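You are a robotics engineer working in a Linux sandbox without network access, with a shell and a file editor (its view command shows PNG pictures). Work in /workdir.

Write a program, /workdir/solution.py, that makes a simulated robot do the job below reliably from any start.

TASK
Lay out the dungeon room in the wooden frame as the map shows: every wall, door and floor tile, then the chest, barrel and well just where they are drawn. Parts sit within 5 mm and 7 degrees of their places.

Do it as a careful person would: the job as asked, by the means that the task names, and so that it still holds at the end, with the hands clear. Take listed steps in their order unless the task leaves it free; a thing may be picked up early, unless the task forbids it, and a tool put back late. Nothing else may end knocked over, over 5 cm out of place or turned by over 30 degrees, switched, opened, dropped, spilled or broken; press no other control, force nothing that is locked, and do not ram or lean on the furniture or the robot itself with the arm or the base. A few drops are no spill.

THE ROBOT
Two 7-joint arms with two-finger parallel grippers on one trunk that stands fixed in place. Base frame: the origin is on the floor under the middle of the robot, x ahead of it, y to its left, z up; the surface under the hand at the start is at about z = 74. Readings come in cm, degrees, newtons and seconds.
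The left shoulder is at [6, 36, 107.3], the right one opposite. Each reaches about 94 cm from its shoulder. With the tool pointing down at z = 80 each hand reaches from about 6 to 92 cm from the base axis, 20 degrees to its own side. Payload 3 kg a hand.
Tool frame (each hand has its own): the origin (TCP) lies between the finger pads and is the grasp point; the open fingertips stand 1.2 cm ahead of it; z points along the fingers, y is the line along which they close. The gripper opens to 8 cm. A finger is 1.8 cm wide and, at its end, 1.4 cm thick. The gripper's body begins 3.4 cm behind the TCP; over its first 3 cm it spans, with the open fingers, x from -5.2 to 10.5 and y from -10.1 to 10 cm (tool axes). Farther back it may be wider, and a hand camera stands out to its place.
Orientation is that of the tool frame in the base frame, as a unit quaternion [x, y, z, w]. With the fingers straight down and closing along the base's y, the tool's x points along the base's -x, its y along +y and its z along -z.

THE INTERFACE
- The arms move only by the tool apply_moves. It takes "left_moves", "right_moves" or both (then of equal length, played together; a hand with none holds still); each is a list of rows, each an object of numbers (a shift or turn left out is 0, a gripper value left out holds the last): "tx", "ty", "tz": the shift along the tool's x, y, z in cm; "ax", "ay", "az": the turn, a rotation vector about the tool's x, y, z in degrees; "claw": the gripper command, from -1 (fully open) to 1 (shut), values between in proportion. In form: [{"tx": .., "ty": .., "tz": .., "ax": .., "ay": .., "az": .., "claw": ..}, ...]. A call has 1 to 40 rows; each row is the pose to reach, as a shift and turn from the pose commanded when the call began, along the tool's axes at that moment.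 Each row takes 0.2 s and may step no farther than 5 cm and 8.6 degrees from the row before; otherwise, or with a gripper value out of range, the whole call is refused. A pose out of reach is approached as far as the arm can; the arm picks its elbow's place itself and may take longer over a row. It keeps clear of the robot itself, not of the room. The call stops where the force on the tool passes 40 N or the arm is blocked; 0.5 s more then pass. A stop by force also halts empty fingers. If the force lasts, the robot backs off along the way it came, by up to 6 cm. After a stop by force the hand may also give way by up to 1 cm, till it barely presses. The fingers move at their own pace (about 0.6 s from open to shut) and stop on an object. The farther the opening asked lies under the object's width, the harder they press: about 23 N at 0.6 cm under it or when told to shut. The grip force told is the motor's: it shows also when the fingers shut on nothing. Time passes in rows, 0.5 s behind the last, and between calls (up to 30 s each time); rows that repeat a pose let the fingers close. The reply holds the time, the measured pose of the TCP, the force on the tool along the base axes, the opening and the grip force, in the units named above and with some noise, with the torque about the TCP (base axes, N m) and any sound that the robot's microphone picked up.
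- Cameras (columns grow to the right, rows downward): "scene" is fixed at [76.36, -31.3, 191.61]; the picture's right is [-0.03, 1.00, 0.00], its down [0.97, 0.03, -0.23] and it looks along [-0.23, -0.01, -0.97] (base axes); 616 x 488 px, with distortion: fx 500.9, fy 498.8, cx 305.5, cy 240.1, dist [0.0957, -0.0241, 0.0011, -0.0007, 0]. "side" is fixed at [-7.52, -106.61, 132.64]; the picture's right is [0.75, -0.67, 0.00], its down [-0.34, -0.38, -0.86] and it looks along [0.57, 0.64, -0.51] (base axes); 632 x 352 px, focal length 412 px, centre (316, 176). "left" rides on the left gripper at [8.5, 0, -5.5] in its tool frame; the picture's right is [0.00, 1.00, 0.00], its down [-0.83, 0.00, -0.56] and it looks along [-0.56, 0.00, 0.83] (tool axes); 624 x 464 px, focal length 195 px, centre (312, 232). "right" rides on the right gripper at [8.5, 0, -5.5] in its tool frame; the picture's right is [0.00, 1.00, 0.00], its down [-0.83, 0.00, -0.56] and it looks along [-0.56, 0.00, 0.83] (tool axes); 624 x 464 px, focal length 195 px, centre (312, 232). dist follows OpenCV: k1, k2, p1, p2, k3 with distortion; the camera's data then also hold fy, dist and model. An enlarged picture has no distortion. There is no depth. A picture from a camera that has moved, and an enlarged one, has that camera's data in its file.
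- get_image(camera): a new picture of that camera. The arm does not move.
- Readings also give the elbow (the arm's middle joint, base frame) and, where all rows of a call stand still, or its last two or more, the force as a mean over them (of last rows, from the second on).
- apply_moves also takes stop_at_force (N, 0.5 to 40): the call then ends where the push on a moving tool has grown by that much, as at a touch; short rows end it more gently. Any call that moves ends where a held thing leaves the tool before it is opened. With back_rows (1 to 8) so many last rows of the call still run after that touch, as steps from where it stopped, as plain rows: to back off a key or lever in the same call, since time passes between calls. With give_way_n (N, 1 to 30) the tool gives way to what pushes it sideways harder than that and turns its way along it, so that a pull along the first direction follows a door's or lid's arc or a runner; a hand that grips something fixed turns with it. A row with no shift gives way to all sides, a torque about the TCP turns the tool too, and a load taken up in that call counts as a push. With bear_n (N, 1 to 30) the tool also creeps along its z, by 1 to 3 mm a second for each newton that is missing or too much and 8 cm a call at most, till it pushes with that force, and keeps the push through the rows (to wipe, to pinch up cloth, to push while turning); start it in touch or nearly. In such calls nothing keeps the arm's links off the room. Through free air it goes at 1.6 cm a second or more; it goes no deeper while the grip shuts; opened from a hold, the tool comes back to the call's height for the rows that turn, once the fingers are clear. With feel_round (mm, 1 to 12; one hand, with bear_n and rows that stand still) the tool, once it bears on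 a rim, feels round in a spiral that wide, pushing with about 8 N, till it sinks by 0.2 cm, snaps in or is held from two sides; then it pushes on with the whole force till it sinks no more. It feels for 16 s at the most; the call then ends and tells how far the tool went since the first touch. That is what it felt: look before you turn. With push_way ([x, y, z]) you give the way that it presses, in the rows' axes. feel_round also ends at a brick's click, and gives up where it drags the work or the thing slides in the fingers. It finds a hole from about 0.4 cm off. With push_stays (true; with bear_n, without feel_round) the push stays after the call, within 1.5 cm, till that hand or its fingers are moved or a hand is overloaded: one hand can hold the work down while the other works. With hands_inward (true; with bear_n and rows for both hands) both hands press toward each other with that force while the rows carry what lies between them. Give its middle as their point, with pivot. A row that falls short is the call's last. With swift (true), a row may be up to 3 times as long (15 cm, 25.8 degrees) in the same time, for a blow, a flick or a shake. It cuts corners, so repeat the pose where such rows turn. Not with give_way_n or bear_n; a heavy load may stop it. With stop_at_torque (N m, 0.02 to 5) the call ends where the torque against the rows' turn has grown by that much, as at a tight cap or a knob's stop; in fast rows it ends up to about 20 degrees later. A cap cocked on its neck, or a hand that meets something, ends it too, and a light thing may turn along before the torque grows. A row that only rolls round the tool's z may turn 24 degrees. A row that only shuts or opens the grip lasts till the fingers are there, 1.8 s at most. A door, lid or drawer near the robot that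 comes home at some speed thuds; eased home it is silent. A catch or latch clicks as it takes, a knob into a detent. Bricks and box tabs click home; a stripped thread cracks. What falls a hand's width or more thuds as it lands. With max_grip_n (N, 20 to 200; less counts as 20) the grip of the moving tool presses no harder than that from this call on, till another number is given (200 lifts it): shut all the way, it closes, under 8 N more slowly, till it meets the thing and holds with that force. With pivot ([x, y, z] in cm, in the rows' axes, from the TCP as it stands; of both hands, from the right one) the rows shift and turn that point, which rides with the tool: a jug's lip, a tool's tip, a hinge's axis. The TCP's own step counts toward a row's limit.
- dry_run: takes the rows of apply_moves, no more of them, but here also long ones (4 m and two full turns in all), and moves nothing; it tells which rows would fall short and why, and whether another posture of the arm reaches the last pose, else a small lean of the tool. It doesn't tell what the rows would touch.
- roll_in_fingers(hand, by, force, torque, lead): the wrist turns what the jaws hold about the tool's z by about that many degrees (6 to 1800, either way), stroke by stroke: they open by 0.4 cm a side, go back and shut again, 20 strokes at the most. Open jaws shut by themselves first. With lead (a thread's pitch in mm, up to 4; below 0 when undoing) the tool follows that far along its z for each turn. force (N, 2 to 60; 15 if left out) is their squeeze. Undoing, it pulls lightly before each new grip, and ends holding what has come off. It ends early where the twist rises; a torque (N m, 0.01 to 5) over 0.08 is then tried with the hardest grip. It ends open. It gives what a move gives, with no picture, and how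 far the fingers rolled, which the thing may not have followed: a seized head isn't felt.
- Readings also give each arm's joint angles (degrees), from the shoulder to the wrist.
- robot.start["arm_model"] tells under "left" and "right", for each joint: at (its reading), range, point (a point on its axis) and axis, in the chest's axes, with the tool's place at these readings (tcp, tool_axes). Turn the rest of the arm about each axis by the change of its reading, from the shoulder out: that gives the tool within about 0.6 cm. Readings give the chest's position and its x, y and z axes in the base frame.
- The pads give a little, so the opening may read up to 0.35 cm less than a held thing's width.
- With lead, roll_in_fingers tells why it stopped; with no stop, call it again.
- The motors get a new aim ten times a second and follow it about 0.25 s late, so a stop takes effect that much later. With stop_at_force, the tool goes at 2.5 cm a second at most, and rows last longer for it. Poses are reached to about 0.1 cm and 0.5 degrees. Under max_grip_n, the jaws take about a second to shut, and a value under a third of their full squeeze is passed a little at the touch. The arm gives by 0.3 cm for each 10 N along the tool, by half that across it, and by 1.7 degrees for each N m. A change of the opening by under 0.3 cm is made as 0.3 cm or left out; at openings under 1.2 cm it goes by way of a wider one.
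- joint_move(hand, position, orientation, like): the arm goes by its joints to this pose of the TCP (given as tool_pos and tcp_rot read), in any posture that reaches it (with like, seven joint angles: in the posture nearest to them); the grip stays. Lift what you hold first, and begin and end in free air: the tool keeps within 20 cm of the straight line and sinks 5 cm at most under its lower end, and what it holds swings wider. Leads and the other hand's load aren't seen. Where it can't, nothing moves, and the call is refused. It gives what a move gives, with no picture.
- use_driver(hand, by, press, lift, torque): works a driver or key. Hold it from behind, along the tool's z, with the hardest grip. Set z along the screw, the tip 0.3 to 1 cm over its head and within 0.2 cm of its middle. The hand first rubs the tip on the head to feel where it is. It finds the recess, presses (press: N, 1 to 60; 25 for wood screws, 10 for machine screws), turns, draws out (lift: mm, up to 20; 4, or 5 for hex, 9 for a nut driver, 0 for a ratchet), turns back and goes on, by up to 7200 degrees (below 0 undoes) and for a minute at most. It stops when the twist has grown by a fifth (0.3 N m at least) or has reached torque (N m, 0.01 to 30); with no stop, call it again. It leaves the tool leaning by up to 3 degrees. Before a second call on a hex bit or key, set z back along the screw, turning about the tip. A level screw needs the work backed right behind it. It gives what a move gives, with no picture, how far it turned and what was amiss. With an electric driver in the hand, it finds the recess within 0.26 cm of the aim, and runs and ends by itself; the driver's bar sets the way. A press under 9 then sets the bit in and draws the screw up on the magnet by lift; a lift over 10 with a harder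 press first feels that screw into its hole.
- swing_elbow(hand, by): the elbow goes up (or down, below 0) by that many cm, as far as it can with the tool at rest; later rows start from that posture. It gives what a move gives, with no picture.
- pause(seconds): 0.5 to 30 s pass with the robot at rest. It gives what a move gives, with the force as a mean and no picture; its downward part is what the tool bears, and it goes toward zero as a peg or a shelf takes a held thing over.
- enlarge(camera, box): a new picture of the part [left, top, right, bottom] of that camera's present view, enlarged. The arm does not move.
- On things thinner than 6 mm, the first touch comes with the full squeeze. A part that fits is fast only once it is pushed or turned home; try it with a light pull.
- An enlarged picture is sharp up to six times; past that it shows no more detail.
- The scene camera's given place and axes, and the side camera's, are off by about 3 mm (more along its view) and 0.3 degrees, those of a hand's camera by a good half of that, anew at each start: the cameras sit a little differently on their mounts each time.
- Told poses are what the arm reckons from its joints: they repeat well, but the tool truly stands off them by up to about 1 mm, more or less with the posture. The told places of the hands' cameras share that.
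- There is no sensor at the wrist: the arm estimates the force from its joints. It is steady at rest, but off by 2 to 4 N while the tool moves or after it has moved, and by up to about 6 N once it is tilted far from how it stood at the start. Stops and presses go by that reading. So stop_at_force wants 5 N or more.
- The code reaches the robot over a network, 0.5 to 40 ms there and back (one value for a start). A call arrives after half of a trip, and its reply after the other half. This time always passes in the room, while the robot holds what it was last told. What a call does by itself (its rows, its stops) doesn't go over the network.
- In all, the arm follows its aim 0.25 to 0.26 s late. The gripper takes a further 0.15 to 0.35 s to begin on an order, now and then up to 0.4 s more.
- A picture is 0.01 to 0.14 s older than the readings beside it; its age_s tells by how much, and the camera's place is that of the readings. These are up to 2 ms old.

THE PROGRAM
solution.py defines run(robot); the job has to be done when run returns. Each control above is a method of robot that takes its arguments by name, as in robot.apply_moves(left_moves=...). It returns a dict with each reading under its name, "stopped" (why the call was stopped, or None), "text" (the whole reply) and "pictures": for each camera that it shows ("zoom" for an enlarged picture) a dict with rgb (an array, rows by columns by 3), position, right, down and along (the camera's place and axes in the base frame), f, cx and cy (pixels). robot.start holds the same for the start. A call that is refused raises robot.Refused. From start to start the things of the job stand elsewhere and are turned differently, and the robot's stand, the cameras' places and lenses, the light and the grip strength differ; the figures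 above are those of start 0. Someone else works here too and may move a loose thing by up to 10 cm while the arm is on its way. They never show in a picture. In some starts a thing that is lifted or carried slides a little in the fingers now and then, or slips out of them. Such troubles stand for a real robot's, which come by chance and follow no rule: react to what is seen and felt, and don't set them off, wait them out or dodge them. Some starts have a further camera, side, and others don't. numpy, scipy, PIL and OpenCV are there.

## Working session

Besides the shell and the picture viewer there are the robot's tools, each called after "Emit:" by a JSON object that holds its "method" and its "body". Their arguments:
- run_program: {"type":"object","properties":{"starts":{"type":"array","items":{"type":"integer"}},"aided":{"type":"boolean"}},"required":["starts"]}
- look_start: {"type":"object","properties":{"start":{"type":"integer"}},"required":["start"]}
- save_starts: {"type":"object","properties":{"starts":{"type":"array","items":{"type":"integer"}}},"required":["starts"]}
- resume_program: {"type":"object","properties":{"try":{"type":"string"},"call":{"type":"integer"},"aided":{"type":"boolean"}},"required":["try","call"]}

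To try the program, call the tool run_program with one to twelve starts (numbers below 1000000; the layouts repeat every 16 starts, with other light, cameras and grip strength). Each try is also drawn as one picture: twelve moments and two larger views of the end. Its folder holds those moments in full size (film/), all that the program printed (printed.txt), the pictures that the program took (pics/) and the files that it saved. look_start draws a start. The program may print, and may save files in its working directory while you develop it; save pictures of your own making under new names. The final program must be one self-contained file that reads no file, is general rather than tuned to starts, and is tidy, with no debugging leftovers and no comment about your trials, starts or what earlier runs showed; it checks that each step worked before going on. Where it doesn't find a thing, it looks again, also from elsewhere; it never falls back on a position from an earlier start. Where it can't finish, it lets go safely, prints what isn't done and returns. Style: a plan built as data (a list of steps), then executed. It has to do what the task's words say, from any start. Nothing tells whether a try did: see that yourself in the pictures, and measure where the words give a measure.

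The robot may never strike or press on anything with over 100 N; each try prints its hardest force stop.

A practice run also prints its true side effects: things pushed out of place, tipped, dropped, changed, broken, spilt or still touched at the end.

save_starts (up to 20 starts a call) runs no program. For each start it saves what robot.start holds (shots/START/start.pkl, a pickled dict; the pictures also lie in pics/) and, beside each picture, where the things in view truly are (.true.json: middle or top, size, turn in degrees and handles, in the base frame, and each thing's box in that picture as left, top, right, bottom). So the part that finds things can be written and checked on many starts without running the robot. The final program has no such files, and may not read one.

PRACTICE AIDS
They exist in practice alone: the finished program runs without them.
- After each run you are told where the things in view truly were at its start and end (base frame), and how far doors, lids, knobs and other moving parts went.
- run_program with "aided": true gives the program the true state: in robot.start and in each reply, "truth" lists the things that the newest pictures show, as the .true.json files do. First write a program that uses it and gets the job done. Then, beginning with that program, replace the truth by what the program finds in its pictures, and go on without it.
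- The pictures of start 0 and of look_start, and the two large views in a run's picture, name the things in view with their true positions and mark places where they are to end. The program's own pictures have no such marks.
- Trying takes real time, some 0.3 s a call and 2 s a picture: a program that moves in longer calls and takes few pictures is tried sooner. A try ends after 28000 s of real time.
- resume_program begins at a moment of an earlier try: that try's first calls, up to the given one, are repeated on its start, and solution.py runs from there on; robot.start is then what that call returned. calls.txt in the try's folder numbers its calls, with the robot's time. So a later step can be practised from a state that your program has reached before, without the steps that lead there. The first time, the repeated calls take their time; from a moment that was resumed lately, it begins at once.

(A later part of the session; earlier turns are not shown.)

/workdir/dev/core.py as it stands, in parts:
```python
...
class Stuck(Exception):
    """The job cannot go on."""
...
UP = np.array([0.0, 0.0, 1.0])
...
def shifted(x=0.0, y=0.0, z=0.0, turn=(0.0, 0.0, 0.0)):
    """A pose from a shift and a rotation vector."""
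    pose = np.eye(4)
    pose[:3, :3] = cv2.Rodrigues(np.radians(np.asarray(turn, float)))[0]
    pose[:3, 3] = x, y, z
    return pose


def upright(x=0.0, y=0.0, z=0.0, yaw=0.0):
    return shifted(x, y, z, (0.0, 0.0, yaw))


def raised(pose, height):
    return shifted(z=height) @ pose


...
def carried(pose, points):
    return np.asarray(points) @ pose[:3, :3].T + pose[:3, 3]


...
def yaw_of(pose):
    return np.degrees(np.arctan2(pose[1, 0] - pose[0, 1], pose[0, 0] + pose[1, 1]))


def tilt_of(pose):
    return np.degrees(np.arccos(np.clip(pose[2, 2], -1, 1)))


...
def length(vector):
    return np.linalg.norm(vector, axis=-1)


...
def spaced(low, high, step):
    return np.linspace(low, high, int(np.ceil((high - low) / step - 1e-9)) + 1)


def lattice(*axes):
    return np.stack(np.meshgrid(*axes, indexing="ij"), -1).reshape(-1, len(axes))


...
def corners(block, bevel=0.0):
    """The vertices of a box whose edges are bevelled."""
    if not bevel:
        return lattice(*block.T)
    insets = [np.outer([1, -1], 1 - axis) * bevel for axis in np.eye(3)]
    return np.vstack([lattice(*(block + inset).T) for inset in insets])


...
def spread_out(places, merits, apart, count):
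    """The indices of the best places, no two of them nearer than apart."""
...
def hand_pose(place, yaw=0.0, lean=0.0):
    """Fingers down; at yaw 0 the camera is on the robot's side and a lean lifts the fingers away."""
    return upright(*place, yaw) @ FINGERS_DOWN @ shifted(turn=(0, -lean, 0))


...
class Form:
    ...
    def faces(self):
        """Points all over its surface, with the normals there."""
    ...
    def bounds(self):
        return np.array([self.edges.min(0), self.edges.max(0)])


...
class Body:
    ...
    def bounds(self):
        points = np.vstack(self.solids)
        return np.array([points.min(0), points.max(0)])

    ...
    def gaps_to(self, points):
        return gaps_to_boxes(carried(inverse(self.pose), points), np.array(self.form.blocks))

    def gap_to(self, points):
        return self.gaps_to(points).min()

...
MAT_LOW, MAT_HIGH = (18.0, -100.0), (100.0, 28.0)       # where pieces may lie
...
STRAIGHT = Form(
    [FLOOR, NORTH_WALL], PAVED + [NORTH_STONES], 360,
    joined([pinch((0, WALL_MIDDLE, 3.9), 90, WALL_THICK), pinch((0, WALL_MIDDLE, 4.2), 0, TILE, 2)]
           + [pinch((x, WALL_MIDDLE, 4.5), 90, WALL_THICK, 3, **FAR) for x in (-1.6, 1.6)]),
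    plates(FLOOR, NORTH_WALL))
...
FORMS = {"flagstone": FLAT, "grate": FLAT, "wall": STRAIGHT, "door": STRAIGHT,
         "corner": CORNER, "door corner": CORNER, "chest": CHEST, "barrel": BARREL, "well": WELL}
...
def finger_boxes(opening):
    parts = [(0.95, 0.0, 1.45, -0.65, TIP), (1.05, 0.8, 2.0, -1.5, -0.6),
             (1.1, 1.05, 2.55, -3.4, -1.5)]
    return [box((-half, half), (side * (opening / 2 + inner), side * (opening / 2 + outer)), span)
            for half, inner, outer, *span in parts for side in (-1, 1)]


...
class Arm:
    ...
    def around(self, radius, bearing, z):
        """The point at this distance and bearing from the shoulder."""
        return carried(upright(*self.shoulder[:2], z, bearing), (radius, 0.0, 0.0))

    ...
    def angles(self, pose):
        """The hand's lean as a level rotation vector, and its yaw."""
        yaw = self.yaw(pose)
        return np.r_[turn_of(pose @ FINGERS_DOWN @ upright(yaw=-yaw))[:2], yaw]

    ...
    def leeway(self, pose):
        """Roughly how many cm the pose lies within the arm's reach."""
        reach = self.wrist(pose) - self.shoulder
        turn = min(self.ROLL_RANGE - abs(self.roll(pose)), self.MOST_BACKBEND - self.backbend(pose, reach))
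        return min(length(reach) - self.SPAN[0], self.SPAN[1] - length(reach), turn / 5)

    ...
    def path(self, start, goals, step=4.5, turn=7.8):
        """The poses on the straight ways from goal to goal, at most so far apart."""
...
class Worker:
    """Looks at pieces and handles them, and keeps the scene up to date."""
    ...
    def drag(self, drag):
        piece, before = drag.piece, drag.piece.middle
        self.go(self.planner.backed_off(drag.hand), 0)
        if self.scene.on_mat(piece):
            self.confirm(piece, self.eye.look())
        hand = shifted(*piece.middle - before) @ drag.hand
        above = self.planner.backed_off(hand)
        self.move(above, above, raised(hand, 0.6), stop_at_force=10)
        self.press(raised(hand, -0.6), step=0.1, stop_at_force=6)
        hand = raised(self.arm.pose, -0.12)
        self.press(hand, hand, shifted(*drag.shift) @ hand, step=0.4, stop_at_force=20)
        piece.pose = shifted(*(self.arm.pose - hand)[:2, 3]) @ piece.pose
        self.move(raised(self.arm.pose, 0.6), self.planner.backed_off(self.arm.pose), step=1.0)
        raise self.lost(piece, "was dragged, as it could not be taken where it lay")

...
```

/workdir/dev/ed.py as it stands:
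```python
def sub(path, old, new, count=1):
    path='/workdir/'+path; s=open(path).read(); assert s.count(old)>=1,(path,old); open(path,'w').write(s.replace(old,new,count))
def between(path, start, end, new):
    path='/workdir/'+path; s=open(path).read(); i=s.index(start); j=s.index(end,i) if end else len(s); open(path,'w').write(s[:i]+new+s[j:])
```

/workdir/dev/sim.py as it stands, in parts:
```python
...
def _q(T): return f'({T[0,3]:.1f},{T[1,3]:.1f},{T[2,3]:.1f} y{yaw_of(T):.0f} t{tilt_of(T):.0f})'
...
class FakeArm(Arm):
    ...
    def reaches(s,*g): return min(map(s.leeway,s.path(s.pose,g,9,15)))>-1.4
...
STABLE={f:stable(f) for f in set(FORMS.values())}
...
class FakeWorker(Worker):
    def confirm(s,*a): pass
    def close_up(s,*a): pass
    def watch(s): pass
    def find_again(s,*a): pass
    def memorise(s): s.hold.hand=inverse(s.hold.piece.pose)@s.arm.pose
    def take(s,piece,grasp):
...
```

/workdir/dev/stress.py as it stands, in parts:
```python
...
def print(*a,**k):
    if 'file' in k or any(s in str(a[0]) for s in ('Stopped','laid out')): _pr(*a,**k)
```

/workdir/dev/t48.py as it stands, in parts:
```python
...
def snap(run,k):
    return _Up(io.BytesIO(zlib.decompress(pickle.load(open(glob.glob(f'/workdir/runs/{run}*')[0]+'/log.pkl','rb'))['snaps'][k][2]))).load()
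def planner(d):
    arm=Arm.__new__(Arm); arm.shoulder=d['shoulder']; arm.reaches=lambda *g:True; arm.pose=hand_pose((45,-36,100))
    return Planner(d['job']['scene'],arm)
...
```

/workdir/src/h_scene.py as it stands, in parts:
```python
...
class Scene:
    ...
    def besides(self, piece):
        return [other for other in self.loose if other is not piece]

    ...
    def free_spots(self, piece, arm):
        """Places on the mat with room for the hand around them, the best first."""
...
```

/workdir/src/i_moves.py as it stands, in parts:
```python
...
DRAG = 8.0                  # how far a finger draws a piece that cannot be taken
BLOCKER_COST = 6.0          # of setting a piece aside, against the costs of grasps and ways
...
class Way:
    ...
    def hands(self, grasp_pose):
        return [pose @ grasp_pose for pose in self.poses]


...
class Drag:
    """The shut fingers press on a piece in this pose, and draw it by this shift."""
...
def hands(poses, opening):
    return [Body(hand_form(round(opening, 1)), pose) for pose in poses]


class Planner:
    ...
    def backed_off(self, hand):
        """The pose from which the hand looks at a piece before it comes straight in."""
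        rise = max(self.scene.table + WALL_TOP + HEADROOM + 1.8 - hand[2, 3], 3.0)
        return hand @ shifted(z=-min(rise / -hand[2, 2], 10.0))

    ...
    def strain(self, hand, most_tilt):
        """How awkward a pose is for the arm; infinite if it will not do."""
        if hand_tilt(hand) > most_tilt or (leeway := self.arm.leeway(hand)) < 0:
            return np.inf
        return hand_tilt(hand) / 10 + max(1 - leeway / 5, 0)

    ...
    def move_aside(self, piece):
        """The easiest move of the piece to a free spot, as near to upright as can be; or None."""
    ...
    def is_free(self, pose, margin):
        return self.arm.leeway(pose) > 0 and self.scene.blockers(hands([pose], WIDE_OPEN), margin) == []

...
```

```bash
cd /workdir && cat > /tmp/e5.py <<'E'
import sys; sys.path.insert(0,'/workdir/dev')
from ed import *
between('src/i_moves.py','''    def drag(self, piece):''','''    def is_free(self''','''    def met_by_dragging(self, piece, body, shift, margin):
        """The blockers of the piece, or of the hand on it, while it is drawn by this shift."""
        return self.scene.blockers([Body(body.form, shifted(*shift * part + 0.6 * UP) @ body.pose)
                                    for part in (0.25, 0.5, 0.75, 1.0)], margin, piece)

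    def drag(self, piece):
        """The easiest way to draw a piece that cannot be taken into the open, or None."""
        def gain(shift):
            end = (top + shift)[None]
            room = min(body.gap_to(end) for body in (scene.frame, scene.board))
            from_walls = min((body.gap_to(end + 3 * UP) for body in scene.laid), default=5)
            return min(room, 12) + min(from_walls, 5) + min(self.arm.leeway(hand_pose(end[0])), 5)

        scene, points, middle = self.scene, carried(piece.pose, piece.form.faces[0]), piece.bounds.mean(0)
        top = np.r_[middle[:2], points[length((points - middle)[:, :2]) < 0.7, 2].max(initial=middle[2])]
        peaks = points[spread_out(points * (1, 1, 0), points[:, 2], 2.5, 3)]
        shifts = sorted((far * upright(yaw=yaw)[:3, 0] for far in (DRAG, DRAG / 2) for yaw in range(0, 360, 30)),
                        key=gain, reverse=True)
        for margin in (-0.1, -0.6):         # if need be, it scrapes along what it lies against
            free = [(shift, met) for shift in shifts
                    if (met := self.met_by_dragging(piece, piece, shift, margin)) is not None]
            if free:
                return next(filter(None, (self.drag_at(piece, spot, free[:3]) for spot in (top, *peaks))), None)
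        return None

    def drag_at(self, piece, spot, shifts):
        """The easiest drag with the fingers on this spot, by one of the (shift, blockers), or None."""
        def touching(yaw, lean, skew):
            hand = hand_pose((0, 0, 0), yaw, lean) @ shifted(turn=(skew, 0, 0))
            tips = carried(hand, np.vstack([corners(pad) for pad in finger_boxes(0)[:2]]))
            return shifted(*spot - tips[tips[:, 2] < tips[:, 2].min() + 0.2].mean(0)) @ hand

        arm, points = self.arm, carried(piece.pose, piece.form.faces[0])
        poses = itertools.starmap(touching, lattice(spaced(0, 355, 5), spaced(-60, 60, 7.5), spaced(-24, 24, 8)))
        best, least = None, np.inf
        for cost, hand in sorted(((self.strain(hand, 65), hand) for hand in poses), key=first_item):
            if cost >= least:
                break
            above = self.backed_off(hand)
            way_in = hands([raised(hand, 0.3)] + arm.path(hand, [above], 2.0), 0)
            before = self.scene.blockers(way_in, ignore=piece)
            if before is None or arm.leeway(above) < 0 or min(body.gap_to(points) for body in way_in) < 0.1:
                continue
            for rank, (shift, met) in enumerate(shifts):
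                after = self.met_by_dragging(piece, way_in[0], shift, -0.1)
                blockers = list(dict.fromkeys(before + met + (after or [])))
                total = cost + rank + BLOCKER_COST * len(blockers)
                if after is not None and total < least and arm.reaches(above, hand):
                    best, least = Drag(piece, hand, shift, blockers), total
        return best

''')
between('src/h_scene.py','''    def free_spots(''','''class Terrain''','''    def free_spots(self, piece, arm):
        """Places on the mat with room for the hand around them, the best first."""
        radii, bearings = lattice(spaced(33, 70, 3), spaced(-60, 60, 4)).T
        spots = np.array([arm.around(radius, bearing, self.table) for radius, bearing in zip(radii, bearings)])
        bodies = [self.frame, self.board, *self.besides(piece)]
        room = np.min([body.gaps_to(spots + UP) for body in bodies], 0)
        for place in piece.former:
            room = np.minimum(room, 5 + length(spots - place) / 2)
        merit = np.minimum(room, 11.0) - 0.08 * length(spots - piece.place)
        if tilt_of(piece.pose) > 5:     # the hand has to lean to stand it up, now or at the next move
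            merit += np.minimum(room, 18.0) / 2 - np.maximum(np.abs(radii - 53) - 5, 0) / 2
        at_edge = (spots[:, 0] < MAT_LOW[0] + 10) | (spots[:, 1] < MAT_LOW[1] + 14) | (spots[:, 1] > MAT_HIGH[1] - 14)
        merit[at_edge | (room < 5) | (length(spots - piece.place) < 5)] = -np.inf
        return spots[spread_out(spots, merit, 8, 3)]


''')
E
python /tmp/e5.py; cat > /tmp/t.py <<'E'
import sys; sys.path.insert(0,'/workdir/dev')
from sim import *
from sim import _q
for run,kind,pose in (('028_start88','corner',upright(89.2,-62,0,162)),('032_start95','wall',None)):
    d=snap(run,2); pl=planner(d); sc=pl.scene
    if pose is None:
        rest=[r for r in STABLE[STRAIGHT] if abs(tilt_of(r)-129)<2][0]; pose=upright(yaw=10-yaw_of(rest))@rest; pose[:2,3]=75.6,-23.2
    b=Body(FORMS[kind],raised(pose,sc.table),kind); sc.loose=[b]; print(_q(b.pose))
    for k in range(4):
        t=time.time(); m=pl.move_aside(b)
        if m: print('move',_q(m.way.poses[-1]),time.time()-t); break
        dr=pl.drag(b); print(time.time()-t,dr and (pl.arm.angles(dr.hand),dr.hand[:3,3],dr.shift))
        if not dr: break
        b.pose=shifted(*dr.shift)@b.pose
E
python /tmp/t.py
```

```text
(89.2,-62.0,74.1 y162 t0)
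52.017719984054565 (array([ 23.21066366, -44.01643429,  49.93687111]), array([ 89.07336883, -64.51882611,  81.84171949]), array([-6.92820323, -4.        ,  0.        ]))
move (67.8,-68.9,74.1 y150 t0) 0.45764923095703125
(75.6,-23.2,76.6 y10 t129)
46.44140434265137 (array([ 0., -0., -0.]), array([ 75.98047215, -25.4024729 ,  79.72556692]), array([0., 4., 0.]))
53.28248596191406 (array([ 0., -0.,  0.]), array([ 75.98047215, -21.4024729 ,  79.72556692]), array([-6.92820323,  4.        ,  0.        ]))
move (53.2,-6.4,75.3 y60 t30) 2.842808723449707
```

```bash
cd /workdir && python - <<'E'
import sys; sys.path.insert(0,'/workdir/dev')
from ed import *
sub('dev/sim.py','''    def confirm(s,*a): pass
''','''    def confirm(s,*a): pass
    def lost(s,p,what):
        if 'cannot be taken' in what: raise Stuck(f'{p.kind} {_q(p.pose)} {what} frame {s.scene.frame.place.round()} board {s.scene.board.place.round()}')
        return Worker.lost(s,p,what)
''')
E
(timeout 2400 python dev/sim.py "[168,213]+list(range(220,600,2))" 0.3 > /tmp/a.txt 2>&1 & sleep 3; timeout 2400 python dev/sim.py "[175]+list(range(221,600,2))" 0.3 > /tmp/b.txt 2>&1; wait); cat /tmp/a.txt /tmp/b.txt | wc -l
```

```text
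Still running in the background as job /tmp/bash_jobs.1000/ae2b74c15245 (pid 11208).
```

```bash
cd /workdir && cat /tmp/a.txt /tmp/b.txt | wc -l; head -2 /tmp/a.txt; head -1 /tmp/b.txt; echo; cat /tmp/a.txt /tmp/b.txt | grep -v "{}$" | sed 's/, as it could not be taken where it lay//g' | grep -v "dragged': [12]}$"; echo; cat /tmp/a.txt /tmp/b.txt | grep -v " ok "; echo; cat /tmp/a.txt /tmp/b.txt | grep -E "tries \(([6-9]|1[0-9])"; tail -qn1 /tmp/a.txt /tmp/b.txt
```

```text
141
168 start88 ok moves 37 drops 7 most tries (4, 'the flagstone at (2.5, 2.5)') 108s {'the corner was dragged, as it could not be taken where it lay': 1}
213 start85 ok moves 34 drops 6 most tries (3, 'the chest at (2.6, 2.6)') 49s {'the chest was dragged, as it could not be taken where it lay': 1, 'the barrel was dragged, as it could not be taken where it lay': 1}
175 start95 ok moves 33 drops 5 most tries (4, 'picking up what fell') 182s {'the barrel was dragged, as it could not be taken where it lay': 1, 'the wall was dragged, as it could not be taken where it lay': 2, 'the well was dragged, as it could not be taken where it lay': 1}

310 start86 ok moves 33 drops 6 most tries (3, 'the flagstone at (-2.5, -2.5)') 32s {'there is no free way for the hand': 1}
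235 start91 STUCK pushing the flagstone at (-2.5, 2.5) home failed too often moves 5 drops 2 most tries (11, 'pushing the flagstone at (-2.5, 2.5) home') 7s {'the flagstone cannot be pushed where it lies': 10}
327 start87 ok moves 43 drops 12 most tries (5, 'picking up what fell') 58s {'there is no free way for the hand': 1}
339 start99 ok moves 47 drops 13 most tries (3, 'the door at (-7.6, 2.5)') 65s {'there is no free way for the hand': 1}

235 start91 STUCK pushing the flagstone at (-2.5, 2.5) home failed too often moves 5 drops 2 most tries (11, 'pushing the flagstone at (-2.5, 2.5) home') 7s {'the flagstone cannot be pushed where it lies': 10}

234 start90 ok moves 39 drops 8 most tries (7, 'picking up what fell') 42s {'the well was dragged, as it could not be taken where it lay': 1}
288 start80 ok moves 36 drops 8 most tries (6, 'picking up what fell') 28s {}
235 start91 STUCK pushing the flagstone at (-2.5, 2.5) home failed too often moves 5 drops 2 most tries (11, 'pushing the flagstone at (-2.5, 2.5) home') 7s {'the flagstone cannot be pushed where it lies': 10}
353 start81 ok moves 43 drops 12 most tries (7, 'picking up what fell') 60s {}
360 start88 ok moves 31 drops 4 most tries (3, 'the chest at (2.6, 2.6)') 26s {}
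353 start81 ok moves 43 drops 12 most tries (7, 'picking up what fell') 60s {}
```

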